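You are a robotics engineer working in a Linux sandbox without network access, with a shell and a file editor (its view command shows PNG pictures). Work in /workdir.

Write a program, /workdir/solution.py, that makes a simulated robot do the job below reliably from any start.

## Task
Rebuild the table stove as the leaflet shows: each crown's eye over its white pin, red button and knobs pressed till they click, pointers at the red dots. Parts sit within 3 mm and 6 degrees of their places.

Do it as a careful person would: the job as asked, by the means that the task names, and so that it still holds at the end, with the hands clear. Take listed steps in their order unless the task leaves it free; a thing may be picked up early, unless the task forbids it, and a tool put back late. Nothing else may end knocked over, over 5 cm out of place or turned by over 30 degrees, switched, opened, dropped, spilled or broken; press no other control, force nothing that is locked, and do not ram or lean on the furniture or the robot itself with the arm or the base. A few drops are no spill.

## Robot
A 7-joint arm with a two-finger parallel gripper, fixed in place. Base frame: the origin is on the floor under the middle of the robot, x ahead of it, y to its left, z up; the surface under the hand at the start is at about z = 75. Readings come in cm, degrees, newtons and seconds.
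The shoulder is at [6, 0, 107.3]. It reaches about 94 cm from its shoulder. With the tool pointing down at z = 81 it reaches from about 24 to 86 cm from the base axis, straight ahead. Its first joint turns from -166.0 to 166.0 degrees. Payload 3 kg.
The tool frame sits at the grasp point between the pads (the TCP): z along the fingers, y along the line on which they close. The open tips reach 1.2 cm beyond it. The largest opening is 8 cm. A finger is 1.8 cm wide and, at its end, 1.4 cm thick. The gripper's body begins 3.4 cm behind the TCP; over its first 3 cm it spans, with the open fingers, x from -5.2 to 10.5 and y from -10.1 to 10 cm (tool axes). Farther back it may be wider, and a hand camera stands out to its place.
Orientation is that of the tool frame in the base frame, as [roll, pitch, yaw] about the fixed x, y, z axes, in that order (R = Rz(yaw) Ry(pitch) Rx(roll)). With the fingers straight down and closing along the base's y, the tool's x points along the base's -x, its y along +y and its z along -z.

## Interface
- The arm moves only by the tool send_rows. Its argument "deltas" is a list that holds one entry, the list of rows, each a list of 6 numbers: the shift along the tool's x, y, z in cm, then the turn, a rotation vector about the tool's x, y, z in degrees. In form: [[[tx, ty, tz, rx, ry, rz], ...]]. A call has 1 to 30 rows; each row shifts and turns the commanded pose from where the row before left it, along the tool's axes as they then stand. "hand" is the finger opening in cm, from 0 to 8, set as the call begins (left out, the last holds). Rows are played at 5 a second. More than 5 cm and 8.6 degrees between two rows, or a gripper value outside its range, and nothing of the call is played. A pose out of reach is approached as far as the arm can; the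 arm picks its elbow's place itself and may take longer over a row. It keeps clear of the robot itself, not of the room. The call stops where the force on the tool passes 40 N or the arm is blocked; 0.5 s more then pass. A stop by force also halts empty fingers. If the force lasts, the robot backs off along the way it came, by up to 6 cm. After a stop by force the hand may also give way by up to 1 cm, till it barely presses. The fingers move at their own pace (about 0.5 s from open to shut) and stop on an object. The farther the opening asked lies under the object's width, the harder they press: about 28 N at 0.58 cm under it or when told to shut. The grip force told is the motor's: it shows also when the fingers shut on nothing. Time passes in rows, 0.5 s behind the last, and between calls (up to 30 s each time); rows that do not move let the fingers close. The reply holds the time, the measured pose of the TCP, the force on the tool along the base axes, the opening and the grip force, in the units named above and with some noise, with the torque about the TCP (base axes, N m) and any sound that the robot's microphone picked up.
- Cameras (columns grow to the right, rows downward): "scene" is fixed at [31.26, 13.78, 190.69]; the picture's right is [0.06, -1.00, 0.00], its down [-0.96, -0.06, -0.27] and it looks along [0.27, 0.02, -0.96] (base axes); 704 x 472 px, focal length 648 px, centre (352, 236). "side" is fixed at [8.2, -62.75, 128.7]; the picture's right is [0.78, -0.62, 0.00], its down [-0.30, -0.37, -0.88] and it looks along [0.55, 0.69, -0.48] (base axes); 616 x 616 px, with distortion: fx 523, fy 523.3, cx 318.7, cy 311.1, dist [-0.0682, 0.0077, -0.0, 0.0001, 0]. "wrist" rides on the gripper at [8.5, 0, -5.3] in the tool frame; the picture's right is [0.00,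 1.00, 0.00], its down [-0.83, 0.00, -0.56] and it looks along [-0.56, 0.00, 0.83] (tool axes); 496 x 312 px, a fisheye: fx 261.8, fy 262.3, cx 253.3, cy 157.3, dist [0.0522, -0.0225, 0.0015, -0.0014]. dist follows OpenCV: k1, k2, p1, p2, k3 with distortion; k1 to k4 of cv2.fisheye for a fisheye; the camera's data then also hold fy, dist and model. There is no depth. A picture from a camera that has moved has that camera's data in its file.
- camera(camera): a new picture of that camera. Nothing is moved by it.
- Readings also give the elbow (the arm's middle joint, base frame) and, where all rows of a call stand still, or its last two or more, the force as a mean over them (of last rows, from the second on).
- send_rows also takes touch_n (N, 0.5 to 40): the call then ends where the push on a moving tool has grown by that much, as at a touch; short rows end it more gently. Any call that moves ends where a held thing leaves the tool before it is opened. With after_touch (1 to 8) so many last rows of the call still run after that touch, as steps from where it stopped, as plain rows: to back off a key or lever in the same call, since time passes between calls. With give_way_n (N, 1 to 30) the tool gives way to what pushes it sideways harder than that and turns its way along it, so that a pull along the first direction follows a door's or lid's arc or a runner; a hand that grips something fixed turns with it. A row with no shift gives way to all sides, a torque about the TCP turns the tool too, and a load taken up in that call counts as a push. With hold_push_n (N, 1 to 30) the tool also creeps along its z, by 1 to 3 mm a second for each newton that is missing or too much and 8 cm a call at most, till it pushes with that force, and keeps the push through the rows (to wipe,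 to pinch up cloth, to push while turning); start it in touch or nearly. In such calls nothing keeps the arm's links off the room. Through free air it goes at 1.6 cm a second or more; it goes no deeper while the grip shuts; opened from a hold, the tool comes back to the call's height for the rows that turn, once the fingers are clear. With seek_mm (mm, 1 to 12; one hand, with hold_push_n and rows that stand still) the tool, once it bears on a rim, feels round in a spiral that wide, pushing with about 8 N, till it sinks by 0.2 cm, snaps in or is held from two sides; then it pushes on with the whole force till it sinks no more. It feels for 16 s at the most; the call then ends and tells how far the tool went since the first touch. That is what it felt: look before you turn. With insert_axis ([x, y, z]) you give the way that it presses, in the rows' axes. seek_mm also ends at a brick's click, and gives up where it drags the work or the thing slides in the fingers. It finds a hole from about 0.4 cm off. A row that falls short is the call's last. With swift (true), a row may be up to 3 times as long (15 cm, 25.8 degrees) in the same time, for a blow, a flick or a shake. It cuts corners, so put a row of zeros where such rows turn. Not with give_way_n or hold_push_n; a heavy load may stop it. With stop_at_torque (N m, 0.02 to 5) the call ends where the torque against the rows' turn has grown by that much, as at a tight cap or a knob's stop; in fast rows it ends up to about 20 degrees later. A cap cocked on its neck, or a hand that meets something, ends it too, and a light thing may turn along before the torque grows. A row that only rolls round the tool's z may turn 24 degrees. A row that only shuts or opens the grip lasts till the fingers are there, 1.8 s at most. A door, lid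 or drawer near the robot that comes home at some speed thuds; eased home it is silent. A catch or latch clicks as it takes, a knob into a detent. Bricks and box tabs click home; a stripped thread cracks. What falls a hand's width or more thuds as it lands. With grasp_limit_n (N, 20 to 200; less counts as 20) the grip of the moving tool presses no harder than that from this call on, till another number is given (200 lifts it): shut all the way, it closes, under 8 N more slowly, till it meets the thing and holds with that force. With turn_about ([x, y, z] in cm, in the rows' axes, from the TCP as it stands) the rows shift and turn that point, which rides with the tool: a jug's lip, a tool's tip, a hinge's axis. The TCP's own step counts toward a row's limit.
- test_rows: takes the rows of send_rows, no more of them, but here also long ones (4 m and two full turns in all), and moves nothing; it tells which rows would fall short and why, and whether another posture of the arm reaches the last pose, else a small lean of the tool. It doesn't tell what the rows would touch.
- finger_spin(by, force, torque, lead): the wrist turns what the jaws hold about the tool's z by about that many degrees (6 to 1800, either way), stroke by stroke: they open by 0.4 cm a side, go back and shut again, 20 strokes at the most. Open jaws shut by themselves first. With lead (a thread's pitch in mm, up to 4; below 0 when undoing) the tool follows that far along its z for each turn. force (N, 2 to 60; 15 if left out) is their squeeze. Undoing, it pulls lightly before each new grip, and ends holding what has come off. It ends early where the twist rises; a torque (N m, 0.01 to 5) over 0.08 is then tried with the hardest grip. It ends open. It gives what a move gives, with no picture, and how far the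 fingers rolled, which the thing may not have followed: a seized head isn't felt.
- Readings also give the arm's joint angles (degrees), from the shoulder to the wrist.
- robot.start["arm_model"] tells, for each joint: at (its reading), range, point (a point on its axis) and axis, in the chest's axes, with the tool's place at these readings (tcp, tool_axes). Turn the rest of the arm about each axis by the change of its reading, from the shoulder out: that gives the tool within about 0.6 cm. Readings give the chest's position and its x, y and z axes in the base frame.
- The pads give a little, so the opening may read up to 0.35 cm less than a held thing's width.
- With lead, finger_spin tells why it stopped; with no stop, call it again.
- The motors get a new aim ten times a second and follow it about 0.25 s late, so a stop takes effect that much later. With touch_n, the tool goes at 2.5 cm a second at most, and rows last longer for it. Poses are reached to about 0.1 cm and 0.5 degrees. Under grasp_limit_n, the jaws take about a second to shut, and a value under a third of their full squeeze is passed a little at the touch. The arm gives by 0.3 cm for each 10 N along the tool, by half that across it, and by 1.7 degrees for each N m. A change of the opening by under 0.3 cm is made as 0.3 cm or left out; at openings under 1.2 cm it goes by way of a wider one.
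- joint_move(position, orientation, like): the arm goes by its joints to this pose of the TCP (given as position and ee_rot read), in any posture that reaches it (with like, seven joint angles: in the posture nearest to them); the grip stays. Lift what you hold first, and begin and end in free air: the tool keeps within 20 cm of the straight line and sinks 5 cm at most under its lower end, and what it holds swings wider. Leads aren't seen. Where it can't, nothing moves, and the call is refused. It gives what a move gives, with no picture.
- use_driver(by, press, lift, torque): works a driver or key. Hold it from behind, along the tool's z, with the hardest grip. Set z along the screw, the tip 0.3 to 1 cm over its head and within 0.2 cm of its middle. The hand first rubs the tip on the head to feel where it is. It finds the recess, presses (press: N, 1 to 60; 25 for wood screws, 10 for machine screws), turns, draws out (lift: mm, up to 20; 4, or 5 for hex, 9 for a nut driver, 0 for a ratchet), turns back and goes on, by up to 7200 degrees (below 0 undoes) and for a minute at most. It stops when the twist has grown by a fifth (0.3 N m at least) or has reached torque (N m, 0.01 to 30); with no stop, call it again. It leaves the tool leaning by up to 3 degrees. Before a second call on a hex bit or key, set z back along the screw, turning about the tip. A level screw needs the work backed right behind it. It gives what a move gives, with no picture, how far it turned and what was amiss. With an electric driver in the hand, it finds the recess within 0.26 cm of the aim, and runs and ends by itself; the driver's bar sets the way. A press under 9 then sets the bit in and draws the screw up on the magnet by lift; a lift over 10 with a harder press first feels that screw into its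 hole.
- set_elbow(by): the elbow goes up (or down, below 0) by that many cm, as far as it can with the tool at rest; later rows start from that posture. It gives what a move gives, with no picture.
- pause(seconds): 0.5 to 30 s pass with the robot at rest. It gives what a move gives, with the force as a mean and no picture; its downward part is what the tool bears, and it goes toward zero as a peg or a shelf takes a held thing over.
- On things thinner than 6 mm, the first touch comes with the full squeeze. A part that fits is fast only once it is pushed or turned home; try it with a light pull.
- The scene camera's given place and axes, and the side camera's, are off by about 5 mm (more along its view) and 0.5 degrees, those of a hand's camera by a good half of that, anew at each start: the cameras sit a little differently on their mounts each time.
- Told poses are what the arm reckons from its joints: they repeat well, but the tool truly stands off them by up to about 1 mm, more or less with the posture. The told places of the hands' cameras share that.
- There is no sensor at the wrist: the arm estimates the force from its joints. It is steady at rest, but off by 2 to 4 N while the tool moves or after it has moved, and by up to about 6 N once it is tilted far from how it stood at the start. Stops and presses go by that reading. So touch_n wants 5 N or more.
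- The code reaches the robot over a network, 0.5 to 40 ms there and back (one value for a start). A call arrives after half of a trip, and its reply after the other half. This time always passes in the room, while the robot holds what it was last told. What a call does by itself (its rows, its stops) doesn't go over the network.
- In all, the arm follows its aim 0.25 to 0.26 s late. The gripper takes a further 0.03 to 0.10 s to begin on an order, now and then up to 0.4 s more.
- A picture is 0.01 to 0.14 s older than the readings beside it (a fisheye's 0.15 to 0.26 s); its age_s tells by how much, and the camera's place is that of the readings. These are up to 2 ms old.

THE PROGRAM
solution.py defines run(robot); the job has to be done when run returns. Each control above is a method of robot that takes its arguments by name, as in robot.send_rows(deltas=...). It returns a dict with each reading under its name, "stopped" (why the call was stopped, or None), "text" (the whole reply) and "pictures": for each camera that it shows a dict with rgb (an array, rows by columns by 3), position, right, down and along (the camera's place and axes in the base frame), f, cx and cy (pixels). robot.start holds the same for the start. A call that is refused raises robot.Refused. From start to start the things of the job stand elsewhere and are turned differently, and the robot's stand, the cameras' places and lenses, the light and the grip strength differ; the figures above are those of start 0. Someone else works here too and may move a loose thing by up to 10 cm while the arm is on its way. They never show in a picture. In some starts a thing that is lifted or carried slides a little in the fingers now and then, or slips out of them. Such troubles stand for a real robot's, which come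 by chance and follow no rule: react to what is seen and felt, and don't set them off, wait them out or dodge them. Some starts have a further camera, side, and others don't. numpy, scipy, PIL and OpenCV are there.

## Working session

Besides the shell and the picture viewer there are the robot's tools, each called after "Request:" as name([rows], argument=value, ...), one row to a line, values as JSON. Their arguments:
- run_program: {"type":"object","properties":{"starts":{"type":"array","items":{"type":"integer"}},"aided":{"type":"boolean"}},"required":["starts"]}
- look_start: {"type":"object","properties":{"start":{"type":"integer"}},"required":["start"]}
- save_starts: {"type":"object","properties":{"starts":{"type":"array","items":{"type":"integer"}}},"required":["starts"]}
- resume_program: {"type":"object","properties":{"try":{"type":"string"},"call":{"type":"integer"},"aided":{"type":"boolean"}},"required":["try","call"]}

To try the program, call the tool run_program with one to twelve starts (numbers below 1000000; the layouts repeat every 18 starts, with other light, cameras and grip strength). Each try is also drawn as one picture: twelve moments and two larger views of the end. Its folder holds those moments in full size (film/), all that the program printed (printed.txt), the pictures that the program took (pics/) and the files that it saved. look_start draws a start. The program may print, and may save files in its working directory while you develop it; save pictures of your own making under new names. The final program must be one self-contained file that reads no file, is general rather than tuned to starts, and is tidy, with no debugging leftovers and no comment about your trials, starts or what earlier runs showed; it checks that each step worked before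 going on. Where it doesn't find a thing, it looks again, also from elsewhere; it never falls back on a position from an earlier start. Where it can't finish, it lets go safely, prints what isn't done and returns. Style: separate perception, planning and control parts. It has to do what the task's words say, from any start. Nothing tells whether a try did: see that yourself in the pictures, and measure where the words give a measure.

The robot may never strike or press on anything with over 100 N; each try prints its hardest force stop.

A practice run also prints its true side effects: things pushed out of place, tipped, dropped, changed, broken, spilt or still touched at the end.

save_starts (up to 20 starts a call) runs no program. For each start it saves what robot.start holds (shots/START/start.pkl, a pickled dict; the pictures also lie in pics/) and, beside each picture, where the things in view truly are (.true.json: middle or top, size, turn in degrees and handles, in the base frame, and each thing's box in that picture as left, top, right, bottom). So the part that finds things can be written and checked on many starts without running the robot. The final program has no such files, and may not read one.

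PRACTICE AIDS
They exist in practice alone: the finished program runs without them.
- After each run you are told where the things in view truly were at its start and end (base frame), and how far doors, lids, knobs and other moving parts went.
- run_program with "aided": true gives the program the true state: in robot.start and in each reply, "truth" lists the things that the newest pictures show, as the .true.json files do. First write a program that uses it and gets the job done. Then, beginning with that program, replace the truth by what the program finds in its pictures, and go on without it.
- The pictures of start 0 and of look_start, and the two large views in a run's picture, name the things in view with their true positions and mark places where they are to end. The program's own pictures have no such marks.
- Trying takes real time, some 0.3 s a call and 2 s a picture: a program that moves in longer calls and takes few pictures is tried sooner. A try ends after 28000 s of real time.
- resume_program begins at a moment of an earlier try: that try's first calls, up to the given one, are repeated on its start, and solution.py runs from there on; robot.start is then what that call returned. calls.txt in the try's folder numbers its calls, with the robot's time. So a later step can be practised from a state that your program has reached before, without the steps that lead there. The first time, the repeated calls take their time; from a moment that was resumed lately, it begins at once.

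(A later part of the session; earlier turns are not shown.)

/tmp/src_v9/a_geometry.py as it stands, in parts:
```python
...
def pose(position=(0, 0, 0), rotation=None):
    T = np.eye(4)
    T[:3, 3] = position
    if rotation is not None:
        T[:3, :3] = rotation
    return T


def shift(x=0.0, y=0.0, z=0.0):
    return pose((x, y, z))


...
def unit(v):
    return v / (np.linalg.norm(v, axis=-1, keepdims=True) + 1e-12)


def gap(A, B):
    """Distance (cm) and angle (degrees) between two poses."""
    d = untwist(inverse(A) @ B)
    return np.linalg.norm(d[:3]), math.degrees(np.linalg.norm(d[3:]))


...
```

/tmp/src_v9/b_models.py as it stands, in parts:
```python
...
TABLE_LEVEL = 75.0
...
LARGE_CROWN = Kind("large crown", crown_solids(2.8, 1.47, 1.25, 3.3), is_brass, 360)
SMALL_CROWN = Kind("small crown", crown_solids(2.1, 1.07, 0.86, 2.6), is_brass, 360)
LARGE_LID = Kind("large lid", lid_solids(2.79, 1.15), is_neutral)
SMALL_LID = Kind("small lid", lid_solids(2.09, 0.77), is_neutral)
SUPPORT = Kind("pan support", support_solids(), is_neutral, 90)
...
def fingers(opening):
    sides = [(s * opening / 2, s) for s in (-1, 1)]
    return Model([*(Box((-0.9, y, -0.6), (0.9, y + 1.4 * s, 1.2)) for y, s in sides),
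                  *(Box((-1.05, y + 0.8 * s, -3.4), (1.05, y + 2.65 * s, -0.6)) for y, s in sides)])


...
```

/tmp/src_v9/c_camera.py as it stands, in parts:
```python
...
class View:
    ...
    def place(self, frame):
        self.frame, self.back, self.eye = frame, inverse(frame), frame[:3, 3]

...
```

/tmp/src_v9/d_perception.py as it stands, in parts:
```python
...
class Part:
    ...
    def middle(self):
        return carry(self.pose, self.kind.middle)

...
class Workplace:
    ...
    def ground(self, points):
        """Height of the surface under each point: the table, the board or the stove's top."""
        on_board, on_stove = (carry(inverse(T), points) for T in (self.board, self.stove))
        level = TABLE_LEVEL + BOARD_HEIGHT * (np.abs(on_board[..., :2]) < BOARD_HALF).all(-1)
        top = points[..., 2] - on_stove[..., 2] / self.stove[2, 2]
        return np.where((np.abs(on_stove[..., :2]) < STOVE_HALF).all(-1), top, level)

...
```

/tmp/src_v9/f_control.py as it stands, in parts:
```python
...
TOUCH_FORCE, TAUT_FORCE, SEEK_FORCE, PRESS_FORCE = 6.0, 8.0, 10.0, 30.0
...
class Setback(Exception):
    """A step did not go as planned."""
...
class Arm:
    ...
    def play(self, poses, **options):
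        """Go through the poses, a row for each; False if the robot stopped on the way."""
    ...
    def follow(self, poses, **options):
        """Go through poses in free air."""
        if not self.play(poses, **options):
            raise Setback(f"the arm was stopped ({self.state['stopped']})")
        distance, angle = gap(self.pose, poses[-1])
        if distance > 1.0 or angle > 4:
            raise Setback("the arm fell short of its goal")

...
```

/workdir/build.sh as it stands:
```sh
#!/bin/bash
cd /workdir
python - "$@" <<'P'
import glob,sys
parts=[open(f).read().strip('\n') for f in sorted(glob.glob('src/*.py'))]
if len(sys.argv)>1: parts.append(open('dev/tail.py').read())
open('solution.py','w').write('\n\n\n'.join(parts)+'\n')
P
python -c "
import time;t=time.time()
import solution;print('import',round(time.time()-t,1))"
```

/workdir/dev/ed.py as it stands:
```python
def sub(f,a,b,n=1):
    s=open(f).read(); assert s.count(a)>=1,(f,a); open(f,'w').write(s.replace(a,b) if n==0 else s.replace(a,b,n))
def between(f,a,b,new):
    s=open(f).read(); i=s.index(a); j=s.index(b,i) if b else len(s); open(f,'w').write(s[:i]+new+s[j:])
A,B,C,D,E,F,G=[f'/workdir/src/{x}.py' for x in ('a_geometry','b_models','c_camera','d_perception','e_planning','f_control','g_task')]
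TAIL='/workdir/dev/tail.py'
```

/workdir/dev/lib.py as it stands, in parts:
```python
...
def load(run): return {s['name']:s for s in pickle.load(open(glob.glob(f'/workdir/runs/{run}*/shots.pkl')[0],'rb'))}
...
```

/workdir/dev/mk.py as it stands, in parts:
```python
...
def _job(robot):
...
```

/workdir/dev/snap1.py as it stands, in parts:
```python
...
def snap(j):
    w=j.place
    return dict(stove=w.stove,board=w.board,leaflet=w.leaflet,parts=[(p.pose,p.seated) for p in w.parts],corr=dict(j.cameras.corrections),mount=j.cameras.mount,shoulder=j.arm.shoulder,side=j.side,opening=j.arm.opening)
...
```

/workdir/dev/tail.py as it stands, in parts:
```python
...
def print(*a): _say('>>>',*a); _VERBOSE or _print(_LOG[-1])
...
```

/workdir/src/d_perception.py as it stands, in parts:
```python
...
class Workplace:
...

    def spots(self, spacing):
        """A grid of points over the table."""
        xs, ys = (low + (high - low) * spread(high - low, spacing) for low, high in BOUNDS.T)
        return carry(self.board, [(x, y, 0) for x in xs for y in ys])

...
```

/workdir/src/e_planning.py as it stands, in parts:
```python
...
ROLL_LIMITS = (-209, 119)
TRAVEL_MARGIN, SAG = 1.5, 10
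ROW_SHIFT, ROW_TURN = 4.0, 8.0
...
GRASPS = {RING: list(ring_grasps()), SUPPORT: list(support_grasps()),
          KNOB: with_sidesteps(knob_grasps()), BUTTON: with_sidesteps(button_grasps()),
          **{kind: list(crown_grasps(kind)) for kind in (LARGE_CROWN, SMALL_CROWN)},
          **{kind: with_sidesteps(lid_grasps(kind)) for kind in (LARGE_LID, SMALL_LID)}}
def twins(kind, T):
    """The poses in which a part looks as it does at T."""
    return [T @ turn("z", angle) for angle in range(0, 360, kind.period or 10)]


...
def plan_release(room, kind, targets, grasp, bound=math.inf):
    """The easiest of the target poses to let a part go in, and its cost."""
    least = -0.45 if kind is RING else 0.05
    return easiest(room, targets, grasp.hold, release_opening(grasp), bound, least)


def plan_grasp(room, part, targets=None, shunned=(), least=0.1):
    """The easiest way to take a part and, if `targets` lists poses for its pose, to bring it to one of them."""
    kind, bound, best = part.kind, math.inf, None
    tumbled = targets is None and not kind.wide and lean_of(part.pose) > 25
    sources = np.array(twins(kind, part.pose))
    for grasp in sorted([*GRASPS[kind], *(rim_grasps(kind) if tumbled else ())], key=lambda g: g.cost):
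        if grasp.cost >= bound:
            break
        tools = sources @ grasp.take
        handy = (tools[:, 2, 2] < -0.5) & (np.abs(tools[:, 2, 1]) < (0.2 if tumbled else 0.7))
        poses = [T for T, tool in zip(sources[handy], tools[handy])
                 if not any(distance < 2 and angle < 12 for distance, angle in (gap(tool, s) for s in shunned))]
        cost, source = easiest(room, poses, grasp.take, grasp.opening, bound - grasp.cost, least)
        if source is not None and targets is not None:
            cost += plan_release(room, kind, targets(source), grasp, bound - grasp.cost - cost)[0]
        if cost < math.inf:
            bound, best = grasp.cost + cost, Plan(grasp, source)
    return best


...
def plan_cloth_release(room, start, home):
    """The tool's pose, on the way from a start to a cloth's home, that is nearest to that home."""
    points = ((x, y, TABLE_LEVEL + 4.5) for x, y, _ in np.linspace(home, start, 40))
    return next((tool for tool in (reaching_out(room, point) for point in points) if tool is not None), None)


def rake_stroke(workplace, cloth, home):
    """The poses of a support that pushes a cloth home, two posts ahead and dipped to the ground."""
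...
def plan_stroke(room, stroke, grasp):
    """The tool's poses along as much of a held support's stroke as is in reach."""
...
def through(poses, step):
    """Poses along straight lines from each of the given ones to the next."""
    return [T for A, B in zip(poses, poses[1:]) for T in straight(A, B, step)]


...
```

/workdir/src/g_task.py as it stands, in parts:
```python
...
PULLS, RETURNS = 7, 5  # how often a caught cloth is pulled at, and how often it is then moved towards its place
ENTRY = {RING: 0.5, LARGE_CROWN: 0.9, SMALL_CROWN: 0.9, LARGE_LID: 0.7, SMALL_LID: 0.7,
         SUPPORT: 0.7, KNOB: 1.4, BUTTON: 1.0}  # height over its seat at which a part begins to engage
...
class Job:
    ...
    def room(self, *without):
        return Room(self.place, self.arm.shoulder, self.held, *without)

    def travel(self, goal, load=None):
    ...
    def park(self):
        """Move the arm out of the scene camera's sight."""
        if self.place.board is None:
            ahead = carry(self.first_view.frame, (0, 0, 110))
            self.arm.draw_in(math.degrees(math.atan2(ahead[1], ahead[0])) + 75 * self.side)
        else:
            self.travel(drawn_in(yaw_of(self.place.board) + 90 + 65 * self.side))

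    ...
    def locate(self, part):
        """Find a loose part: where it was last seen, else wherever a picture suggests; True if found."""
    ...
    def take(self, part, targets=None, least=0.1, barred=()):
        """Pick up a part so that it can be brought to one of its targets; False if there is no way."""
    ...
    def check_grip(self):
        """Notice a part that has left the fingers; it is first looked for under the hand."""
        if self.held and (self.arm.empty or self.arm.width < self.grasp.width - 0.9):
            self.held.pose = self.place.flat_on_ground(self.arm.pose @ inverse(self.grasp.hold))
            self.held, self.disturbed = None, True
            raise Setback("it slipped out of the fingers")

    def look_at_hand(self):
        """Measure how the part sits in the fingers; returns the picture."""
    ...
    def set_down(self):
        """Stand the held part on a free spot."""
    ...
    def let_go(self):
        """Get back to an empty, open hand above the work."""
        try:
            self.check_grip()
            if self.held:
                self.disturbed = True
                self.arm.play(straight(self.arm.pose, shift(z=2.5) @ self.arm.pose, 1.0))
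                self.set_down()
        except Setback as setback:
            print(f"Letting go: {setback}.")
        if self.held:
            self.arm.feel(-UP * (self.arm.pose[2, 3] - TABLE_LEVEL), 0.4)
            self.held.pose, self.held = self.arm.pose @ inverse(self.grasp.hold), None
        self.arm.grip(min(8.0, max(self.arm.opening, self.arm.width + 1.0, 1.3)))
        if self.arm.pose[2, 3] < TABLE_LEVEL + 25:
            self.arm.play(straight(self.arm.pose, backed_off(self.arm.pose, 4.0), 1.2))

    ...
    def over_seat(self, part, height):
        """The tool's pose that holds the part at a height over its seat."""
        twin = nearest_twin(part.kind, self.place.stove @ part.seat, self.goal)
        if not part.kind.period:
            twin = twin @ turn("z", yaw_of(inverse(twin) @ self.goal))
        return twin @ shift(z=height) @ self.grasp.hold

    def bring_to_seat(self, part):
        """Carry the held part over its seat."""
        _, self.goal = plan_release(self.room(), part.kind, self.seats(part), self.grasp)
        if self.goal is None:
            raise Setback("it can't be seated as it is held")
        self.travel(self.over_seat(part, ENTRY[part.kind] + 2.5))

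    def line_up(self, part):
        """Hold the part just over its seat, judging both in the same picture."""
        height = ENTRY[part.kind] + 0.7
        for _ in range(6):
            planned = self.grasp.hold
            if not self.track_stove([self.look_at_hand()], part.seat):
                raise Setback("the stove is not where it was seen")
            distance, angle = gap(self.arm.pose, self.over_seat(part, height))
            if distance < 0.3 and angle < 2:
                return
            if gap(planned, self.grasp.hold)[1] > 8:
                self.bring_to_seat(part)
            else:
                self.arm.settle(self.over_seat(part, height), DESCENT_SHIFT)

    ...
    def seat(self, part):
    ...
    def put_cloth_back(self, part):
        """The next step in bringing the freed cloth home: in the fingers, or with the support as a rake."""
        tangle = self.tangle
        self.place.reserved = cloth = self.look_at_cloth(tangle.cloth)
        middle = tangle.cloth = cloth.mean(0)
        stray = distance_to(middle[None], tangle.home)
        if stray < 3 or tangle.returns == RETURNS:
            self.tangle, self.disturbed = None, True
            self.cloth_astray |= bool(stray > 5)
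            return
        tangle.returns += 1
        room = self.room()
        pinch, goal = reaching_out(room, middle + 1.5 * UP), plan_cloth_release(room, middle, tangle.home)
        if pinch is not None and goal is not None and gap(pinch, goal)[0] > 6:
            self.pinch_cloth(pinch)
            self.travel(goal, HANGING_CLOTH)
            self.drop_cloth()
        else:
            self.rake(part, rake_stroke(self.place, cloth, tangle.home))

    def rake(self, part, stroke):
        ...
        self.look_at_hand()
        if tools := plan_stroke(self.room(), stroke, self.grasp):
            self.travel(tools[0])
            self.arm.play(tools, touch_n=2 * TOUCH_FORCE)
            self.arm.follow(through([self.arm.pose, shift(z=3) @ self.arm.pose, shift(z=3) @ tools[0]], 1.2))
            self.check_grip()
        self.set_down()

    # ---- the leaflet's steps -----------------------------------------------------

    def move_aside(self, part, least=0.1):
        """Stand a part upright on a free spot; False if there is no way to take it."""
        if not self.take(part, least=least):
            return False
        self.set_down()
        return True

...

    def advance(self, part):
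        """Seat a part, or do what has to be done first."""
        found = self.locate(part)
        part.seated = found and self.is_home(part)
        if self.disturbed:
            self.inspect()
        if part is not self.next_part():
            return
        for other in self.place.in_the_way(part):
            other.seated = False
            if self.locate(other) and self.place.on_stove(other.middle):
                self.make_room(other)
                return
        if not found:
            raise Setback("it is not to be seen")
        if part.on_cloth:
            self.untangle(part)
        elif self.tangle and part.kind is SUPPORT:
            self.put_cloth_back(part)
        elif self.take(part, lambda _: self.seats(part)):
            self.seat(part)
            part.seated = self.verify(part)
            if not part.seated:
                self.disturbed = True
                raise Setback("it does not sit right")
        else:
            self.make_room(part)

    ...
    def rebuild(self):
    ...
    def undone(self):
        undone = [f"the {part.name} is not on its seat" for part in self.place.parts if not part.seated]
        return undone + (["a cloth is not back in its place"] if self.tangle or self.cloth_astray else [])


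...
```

```bash
cd /workdir; cp -r src /tmp/src_v9b; cat > /tmp/e.py <<'P'
exec(open('/workdir/dev/ed.py').read())
sub(E,"TRAVEL_MARGIN, SAG = 1.5, 10","TRAVEL_MARGIN, SAG = 1.5, 15")
sub(G,'''        """Carry the held part over its seat."""
''','''        """Carry the held part over its seat; a support stays higher, as it may have sagged on the way."""
''')
sub(G,"self.travel(self.over_seat(part, ENTRY[part.kind] + 2.5))","self.travel(self.over_seat(part, ENTRY[part.kind] + (6.5 if part.kind is SUPPORT else 2.5)))")
sub(G,"""            if gap(planned, self.grasp.hold)[1] > 8:
""","""            if gap(planned, self.grasp.hold)[1] > 8 and not can_hold(self.room(), part.kind, [self.goal], [self.grasp]):
""")
sub(E,'''def plan_grasp(room''','''def can_hold(room, kind, poses, grasps):
    """Whether one of the grasps brings a part to one of the poses."""
    return any(plan_release(room, kind, poses, grasp)[1] is not None for grasp in grasps)


def plan_grasp(room''')
sub(E,'''    """The tool's pose, on the way from a start to a cloth's home, that is nearest to that home."""
    points = ((x, y, TABLE_LEVEL + 4.5) for x, y, _ in np.linspace(home, start, 40))
''','''    """The tool's pose that lays a cloth down nearest to its home; it lands a little beyond the leaning fingers."""
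    points = ((x, y, TABLE_LEVEL + 4.5) for x, y, _ in np.linspace(home - 2 * unit(home - start), start, 40))
''')
sub(G,"if stray < 3 or tangle.returns == RETURNS:","if stray < 3.5 or tangle.returns == RETURNS:")
between(G,"        else:\n            self.rake(part","    # ---- the leaflet's steps",'''        elif not self.rake(part, rake_stroke(self.place, cloth, tangle.home)):
            tangle.returns = RETURNS

    def rake(self, part, stroke):
        """Take the support along as much of a stroke as the arm reaches; False if that is too little."""
        if not (can_hold(self.room(part), SUPPORT, twins(SUPPORT, stroke[0]), GRASPS[SUPPORT]) and any(
                self.take(part, lambda _, end=end: twins(SUPPORT, end)) for end in stroke[:len(stroke) // 2:-2])):
            return False
        self.look_at_hand()
        if tools := plan_stroke(self.room(), stroke, self.grasp):
            self.travel(tools[0])
            self.arm.play(tools, touch_n=2 * TOUCH_FORCE)
            self.arm.follow(through([self.arm.pose, shift(z=3) @ self.arm.pose, shift(z=3) @ tools[0]], 1.2))
            self.check_grip()
        self.set_down()
        return True

''')
sub(G,'''    def advance(self, part):''','''    def uncover(self, part):
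        """For a crown that is not to be seen: move its lid aside if that stands raised; True if it did."""
        lid = self.place.lid_of(part)
        if lid is None or not self.locate(lid) or lid.pose[2, 3] < self.place.ground(lid.middle) + 0.8:
            return False
        self.place.reserved = lid.middle[None]
        return self.move_aside(lid)

    def advance(self, part):''')
sub(G,'''        if not found:
            raise Setback("it is not to be seen")
        if part.on_cloth:''','''        if not found:
            if not self.uncover(part):
                raise Setback("it is not to be seen")
        elif part.on_cloth:''')
sub(D,'''    def spots(self, spacing):''','''    def lid_of(self, part):
        kind = {LARGE_CROWN: LARGE_LID, SMALL_CROWN: SMALL_LID}.get(part.kind)
        return next((p for p in self.parts if p.kind is kind), None)

    def spots(self, spacing):''')
sub(G,'print(f"Letting go: {setback}.")','print(f"While setting it down: {setback}.")')
P
python /tmp/e.py; ./build.sh dev; cat dev/mk.py dev/x3.py
```

```text
import 0.6
# usage: mk.py exp.py run@call [run@call ...] ; builds a dev solution.py which resumes with injected state
import sys,pickle,base64,glob,os,subprocess,numpy as np
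os.chdir('/workdir'); snaps=[]
for a in sys.argv[2:]:
    run,call=a.split('@'); f=f'dev/snap/{run}.pkl'
    if not os.path.exists(f): f=f'runs/{run}/snap.pkl'
    S=pickle.load(open(f,'rb')); k=max(c for c in S if c<=int(call)); s=dict(S[k])
    log=pickle.load(open(f'runs/{run}/rec.pkl','rb')); i=int(call)
    while 'position' not in log[i][2]: i-=1
    s['at']=log[i][2]['position']; s['name']=a
    if os.path.exists(f'dev/snap/{run}.extra.pkl'): s.update(pickle.load(open(f'dev/snap/{run}.extra.pkl','rb')))
    snaps.append(s)
subprocess.run(['./build.sh','dev'],stdout=subprocess.DEVNULL)
open('solution.py','a').write(f'''
import base64
_STATES=pickle.loads(base64.b64decode({base64.b64encode(pickle.dumps(snaps))!r}))
def _job(robot):
    s=min(_STATES,key=lambda s:np.linalg.norm(np.array(s['at'])-robot.start['position'])); _print('state',s['name'])
    a=Arm.__new__(Arm); a.robot=robot; a.state=robot.start; a.shoulder=s['shoulder']; a.opening=robot.start['grip_width']; a.clicks=0
    c=Cameras.__new__(Cameras); c.robot=robot; c.arm=a; c.mount=s['mount']; c.corrections=s['corr']
    A0,C0,V0=Arm,Cameras,View; g=globals(); g['Arm']=lambda r:a; g['Cameras']=lambda r,x:c; g['View']=lambda p:None
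    class R: start={{'pictures':{{'scene':None}}}}
    j=Job(R); g['Arm'],g['Cameras'],g['View']=A0,C0,V0
    w=j.place; w.stove,w.board,w.leaflet=s['stove'],s['board'],s['leaflet']; j.side=s['side']; j.s=s
    for p,(T,seated) in zip(w.parts,s['parts']): p.pose,p.seated=T,seated
    return j
def _tr(robot,tag,cam='scene'):
    r=robot.camera(camera=cam)
    _print(f"#{{len(_R[0].log)-1}}",tag,[(t['name'][:6],t['centre'],t.get('yaw'),t.get('tilt')) for t in r.get('truth',[]) if any(x in t['name'] for x in ('napkin','towel','support','board')) and t['centre'][2]<83.9 and not (t['name'][0]=='r' and abs(t['centre'][1]+28.6)<1)])
'''+open(sys.argv[1]).read())

def _run(robot):
    j=_job(robot); part=j.next_part(); _tr(robot,'start')
    for n in range(22):
        if not part.on_cloth and j.tangle is None and n: break
        try: j.advance(part)
        except Setback as e: print(e); j.let_go()
        except Impasse as e: print(e); j.let_go(); break
        _tr(robot,f'step {n}')
    j.park(); _tr(robot,'end')
```

```bash
cd /workdir; python - <<'P'
import pickle; print(sorted(pickle.load(open('runs/061_start38/snap.pkl','rb'))))
P
cat > dev/x5.py <<'P'

def _run(robot):
    j=_job(robot); j.get_bearings=lambda:None
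    try:
        j.rebuild(); j.park()
    except (Setback,Impasse) as e: print(e); j.let_go()
    print(j.undone())
P
python dev/mk.py dev/x5.py 061_start38@382
```

```text
[23, 61, 98, 124, 166, 200, 236, 270, 307, 341, 382, 458, 520, 586, 647]
```

Request:
resume_program(try="061_start38", call=382)

```text
start 38: the program ran to its end; ended at 1884 s after 729 calls; force stops 2, the hardest at 42 N; side effects: none; picture: runs/062_start38/film.png
truly, at the start (base frame, cm): cream table stove middle [67.7, 16.0, 80.0], turned -90.0 degrees; steel drip ring middle [61.5, 51.0, 76.9], turned -90.0 degrees; large brass crown middle [82.4, 39.4, 77.2], turned -115.0 degrees; large black burner lid middle [73.2, 39.6, 76.9], turned -90.0 degrees; round pan support middle [78.5, 51.2, 78.5], turned -100.0 degrees; steel drip ring middle [52.6, -18.4, 76.7], turned 143.0 degrees; small brass crown middle [81.7, -9.8, 77.2], turned 61.0 degrees; small black burner lid middle [73.2, -7.6, 76.9], turned -90.0 degrees; round pan support middle [83.8, -24.5, 78.0], turned 14.0 degrees; black stove knob middle [65.5, 39.6, 77.4], turned -60.0 degrees; black stove knob middle [65.5, -7.6, 77.4], turned -120.0 degrees; red spark button middle [63.9, -12.5, 77.1], turned 161.0 degrees
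truly, at the end (base frame, cm): cream table stove middle [67.7, 16.0, 80.0], turned -90.0 degrees; steel drip ring middle [70.0, 25.0, 82.4], turned -170.0 degrees; large brass crown middle [70.7, 24.9, 83.2], turned -90.0 degrees; large black burner lid middle [70.1, 24.9, 84.3], turned -10.0 degrees; round pan support middle [70.1, 24.8, 84.0], turned 0.0 degrees; steel drip ring middle [70.1, 7.2, 82.4], turned 113.0 degrees; small brass crown middle [70.7, 7.2, 83.2], turned -90.0 degrees; small black burner lid middle [70.3, 7.2, 84.3], turned 16.0 degrees; round pan support middle [70.1, 7.2, 84.0], turned 90.0 degrees; black stove knob middle [58.4, 24.8, 83.0], turned -90.0 degrees; black stove knob middle [58.4, 7.2, 83.0], turned -90.0 degrees; red spark button middle [58.4, 16.0, 82.6], turned 116.0 degrees
state 061_start38@382
#199 t1001 >>> The left pan support: it is no longer where it was.
#558 t1638 >>> The left knob: it can't be seated as it is held.
#729 t1884 >>> []
```

```bash
cd /workdir; grep -v "  fit in\|  identify\|  refit\|turn in\|is_home\|sits_well\|candidates" runs/062_start38/log.txt | awk -F'[# ]' '($2>=60 && $2<260) || ($2>540 && $2<620)' | cut -c1-190
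```

```text
#60 t772 examine large crown at [ 93.5 -18.4  76. ] -> False None
#69 t797 draw_in -54 [-55.1, -26.7, -5.4, 138.4, -2.7, 68.1, -59.2]
#75 t808 examine large crown at [70.1 24.8 83.2] -> False None
#77 t814 draw_in 20 [21.3, -31.1, 1.5, 141.9, 0.7, 69.1, -78.3]
#86 t824 examine large lid at [43.6 29.2 75.8] -> True (43.55 29.18 76.36 yaw 77.4 lean 0.6)
#86 t824 plan_grasp large lid cost 0.1 [0.17 0.00 1.97 | 0.0 8.0 0.0] head 37 lean 8 reach 42.3 bend 28 roll -1
#97 t843 plan_set_down (44.18 18.91 75.00 yaw 30.0 lean 0.0) head 30 lean 8 reach 37.9 bend 23 roll -2
#101 t851    ! stopped in row 16: the force on the tool changed by as much  None [44.4, 18.96, 76.97] [1.3, -0.5, 0.5] 5.47 
#103 t854 advance ==== large crown False
#106 t860 take_stock large crown None; large lid (44.22 18.93 75.00 yaw -0.0 lean 0.0); left pan support (43.62 48.87 74.90 yaw 56.9 lean 0.8); right pan support (83.93 -24.62 75.04 yaw 14.3
#108 t875 take_stock large crown None; large lid (44.22 18.93 75.00 yaw -0.0 lean 0.0); left pan support (43.62 48.87 74.90 yaw 56.9 lean 0.8); right pan support (83.90 -24.59 75.11 yaw 14.3
#120 t898 examine large crown at [43.3 29.6 76. ] -> True (43.44 29.18 75.00 yaw -17.5 lean 0.1)
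#120 t898 plan_grasp large crown cost 0.1 [0.10 0.14 2.34 | -8.7 -4.5 -124.8] head -143 lean 8 reach 42.6 bend 28 roll -180
#133 t917 find_in_hand score 0.77 change [-0.03 0.02 0.03 | 0.1 0.0 -0.3] width 5.54
#137 t923 find_in_hand score 0.73 change [0.01 -0.05 -0.02 | 0.0 0.1 0.2] width 5.54
#141 t926 find_in_hand score 0.75 change [0.02 0.02 0.02 | -0.1 0.0 -0.1] width 5.54
#145 t933    ! stopped in row 14: the force on the tool changed by as much  None [70.24, 24.8, 84.58] [0.2, -0.6, 0.9] 5.54 
#145 t933 insert large crown True left [-0.01 -0.08 -0.07 | 0.1 -0.6 0.3] head 145 lean 8 reach 61.8 bend 54 roll -131 j7 -128.0
#150 t938 advance ==== large crown True
#159 t949 examine large lid at [44.2 18.9 75.8] -> True (44.28 18.92 74.97 yaw -60.1 lean 0.0)
#159 t949 plan_grasp large lid cost 0.2 [0.25 0.00 1.95 | 0.0 12.0 0.0] head 30 lean 12 reach 39.5 bend 29 roll -2
#171 t964 find_in_hand score 0.91 change [0.01 -0.02 -0.03 | -0.0 -0.9 -0.2] width 5.47
#175 t970 find_in_hand score 0.79 change [0.01 0.01 0.06 | 0.1 -0.7 0.2] width 5.5
#179 t973 find_in_hand score 0.81 change [-0.01 -0.01 -0.03 | 0.2 0.1 0.1] width 5.5
#183 t980    ! stopped in row 12: the force on the tool changed by as much  None [70.06, 25.08, 85.56] [0.9, -1.8, 0.6] 5.5 
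#183 t980 insert large lid True left [0.01 -0.06 -0.07 | -0.4 0.0 0.1] head 110 lean 11 reach 60.3 bend 49 roll -77 j7 -71.9
#188 t985 advance ==== large lid True
#194 t993 examine left pan support at [43.6 48.9 76.9] -> True (43.65 48.82 75.11 yaw 57.0 lean 0.2)
#194 t993 plan_grasp left pan support cost 0.0 [4.63 4.63 3.95 | 0.0 0.0 45.0] head 102 lean 0 reach 57.8 bend 38 roll -45
#199 t1001 >>> The left pan support: it is no longer where it was.
#209 t1014 examine left pan support at [43.7 48.8 77.1] -> False (43.65 48.82 75.11 yaw 57.0 lean 0.2)
#211 t1020 take_stock left pan support (41.53 55.93 74.82 yaw 61.1 lean 0.4); right pan support (83.90 -24.59 75.11 yaw 14.3 lean 6.5); left knob (65.44 39.60 76.20 yaw -56.8 lean 0.9); righ
#217 t1037 examine left pan support at [41.5 55.9 76.8] -> True (41.56 55.81 75.11 yaw 61.2 lean 0.2)
#217 t1037 plan_grasp left pan support cost 0.0 [4.63 4.63 3.95 | 0.0 0.0 45.0] head 106 lean 0 reach 62.4 bend 44 roll -45
#229 t1053 find_in_hand score 0.78 change [-0.09 -0.03 0.08 | 0.0 0.1 -0.3] width 0.67
#234 t1063 find_in_hand score 0.72 change [-0.04 0.02 -0.03 | -0.1 1.0 0.4] width 0.67
#237 t1068 find_in_hand score 0.71 change [-0.01 -0.00 0.01 | 0.0 0.2 0.0] width 0.67
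#240 t1074    ! stopped in row 12: the force on the tool changed by as much  None [74.78, 20.08, 85.74] [0.4, -0.3, 0.1] 0.67 
#240 t1074 insert left pan support True left [-0.01 -0.03 -0.10 | -0.1 0.4 -0.2] head -45 lean 2 reach 63.1 bend 52 roll 60 j7 55.5
#245 t1080 advance ==== left pan support True
#251 t1089 examine right pan support at [ 84.  -24.8  77.1] -> True (83.73 -24.23 75.75 yaw 14.4 lean 7.0)
#257 t1096 look_at_cloth [ 97.  -25.2  76.7] area 232 home None
#545 t1619 examine left knob at [65.4 39.6 76.6] -> True (65.47 39.61 76.27 yaw -60.0 lean 0.1)
#545 t1619 plan_grasp left knob cost 2.6 [-0.49 0.00 2.65 | -37.4 0.0 176.1] head 120 lean 24 reach 64.7 bend 55 roll -63
#558 t1638 find_in_hand score 0.83 change [0.07 -0.06 0.04 | -0.3 0.2 0.2] width 3.34
#558 t1638 >>> The left knob: it can't be seated as it is held.
#559 t1640 plan_set_down (50.24 45.72 75.00 yaw 150.0 lean 0.0) head -30 lean 24 reach 58.7 bend 50 roll 49
#564 t1652    ! stopped in row 16: the force on the tool changed by as much  None [50.48, 45.48, 77.72] [-0.5, -0.3, -0.8] 3.34 
#579 t1671 examine left knob at [50.2 45.7 75.4] -> True (50.10 45.72 75.03 yaw 150.2 lean 0.1)
#589 t1688 inspect ==== ['left knob', 'right knob', 'red button']
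#589 t1688 plan_grasp left knob cost 0.0 [0.00 0.00 2.75 | -0.0 -0.0 -90.0] head 60 lean 0 reach 55.4 bend 33 roll -14
#601 t1712 find_in_hand score 0.71 change [0.07 -0.02 -0.14 | 0.2 -0.4 -0.2] width 1.22
#605 t1718 find_in_hand score 0.77 change [-0.01 0.02 -0.00 | -0.5 0.5 0.4] width 1.22
#609 t1722 find_in_hand score 0.76 change [0.03 -0.00 -0.00 | 0.1 -0.7 -0.1] width 1.22
#613 t1728    ! stopped in row 8: the force on the tool changed by as much a None [58.56, 24.84, 85.83] [0.0, -1.1, -0.1] 1.22 
#614 t1729    ! stopped in row 5: the force on the tool changed by as much a None [58.55, 24.83, 85.82] [-0.1, -1.1, 0.1] 1.22 
#615 t1732    ! stopped in row 3: it sank and bears again, or is held from t None [58.46, 24.81, 84.69] [-0.2, -0.8, 0.0] 1.22 
```

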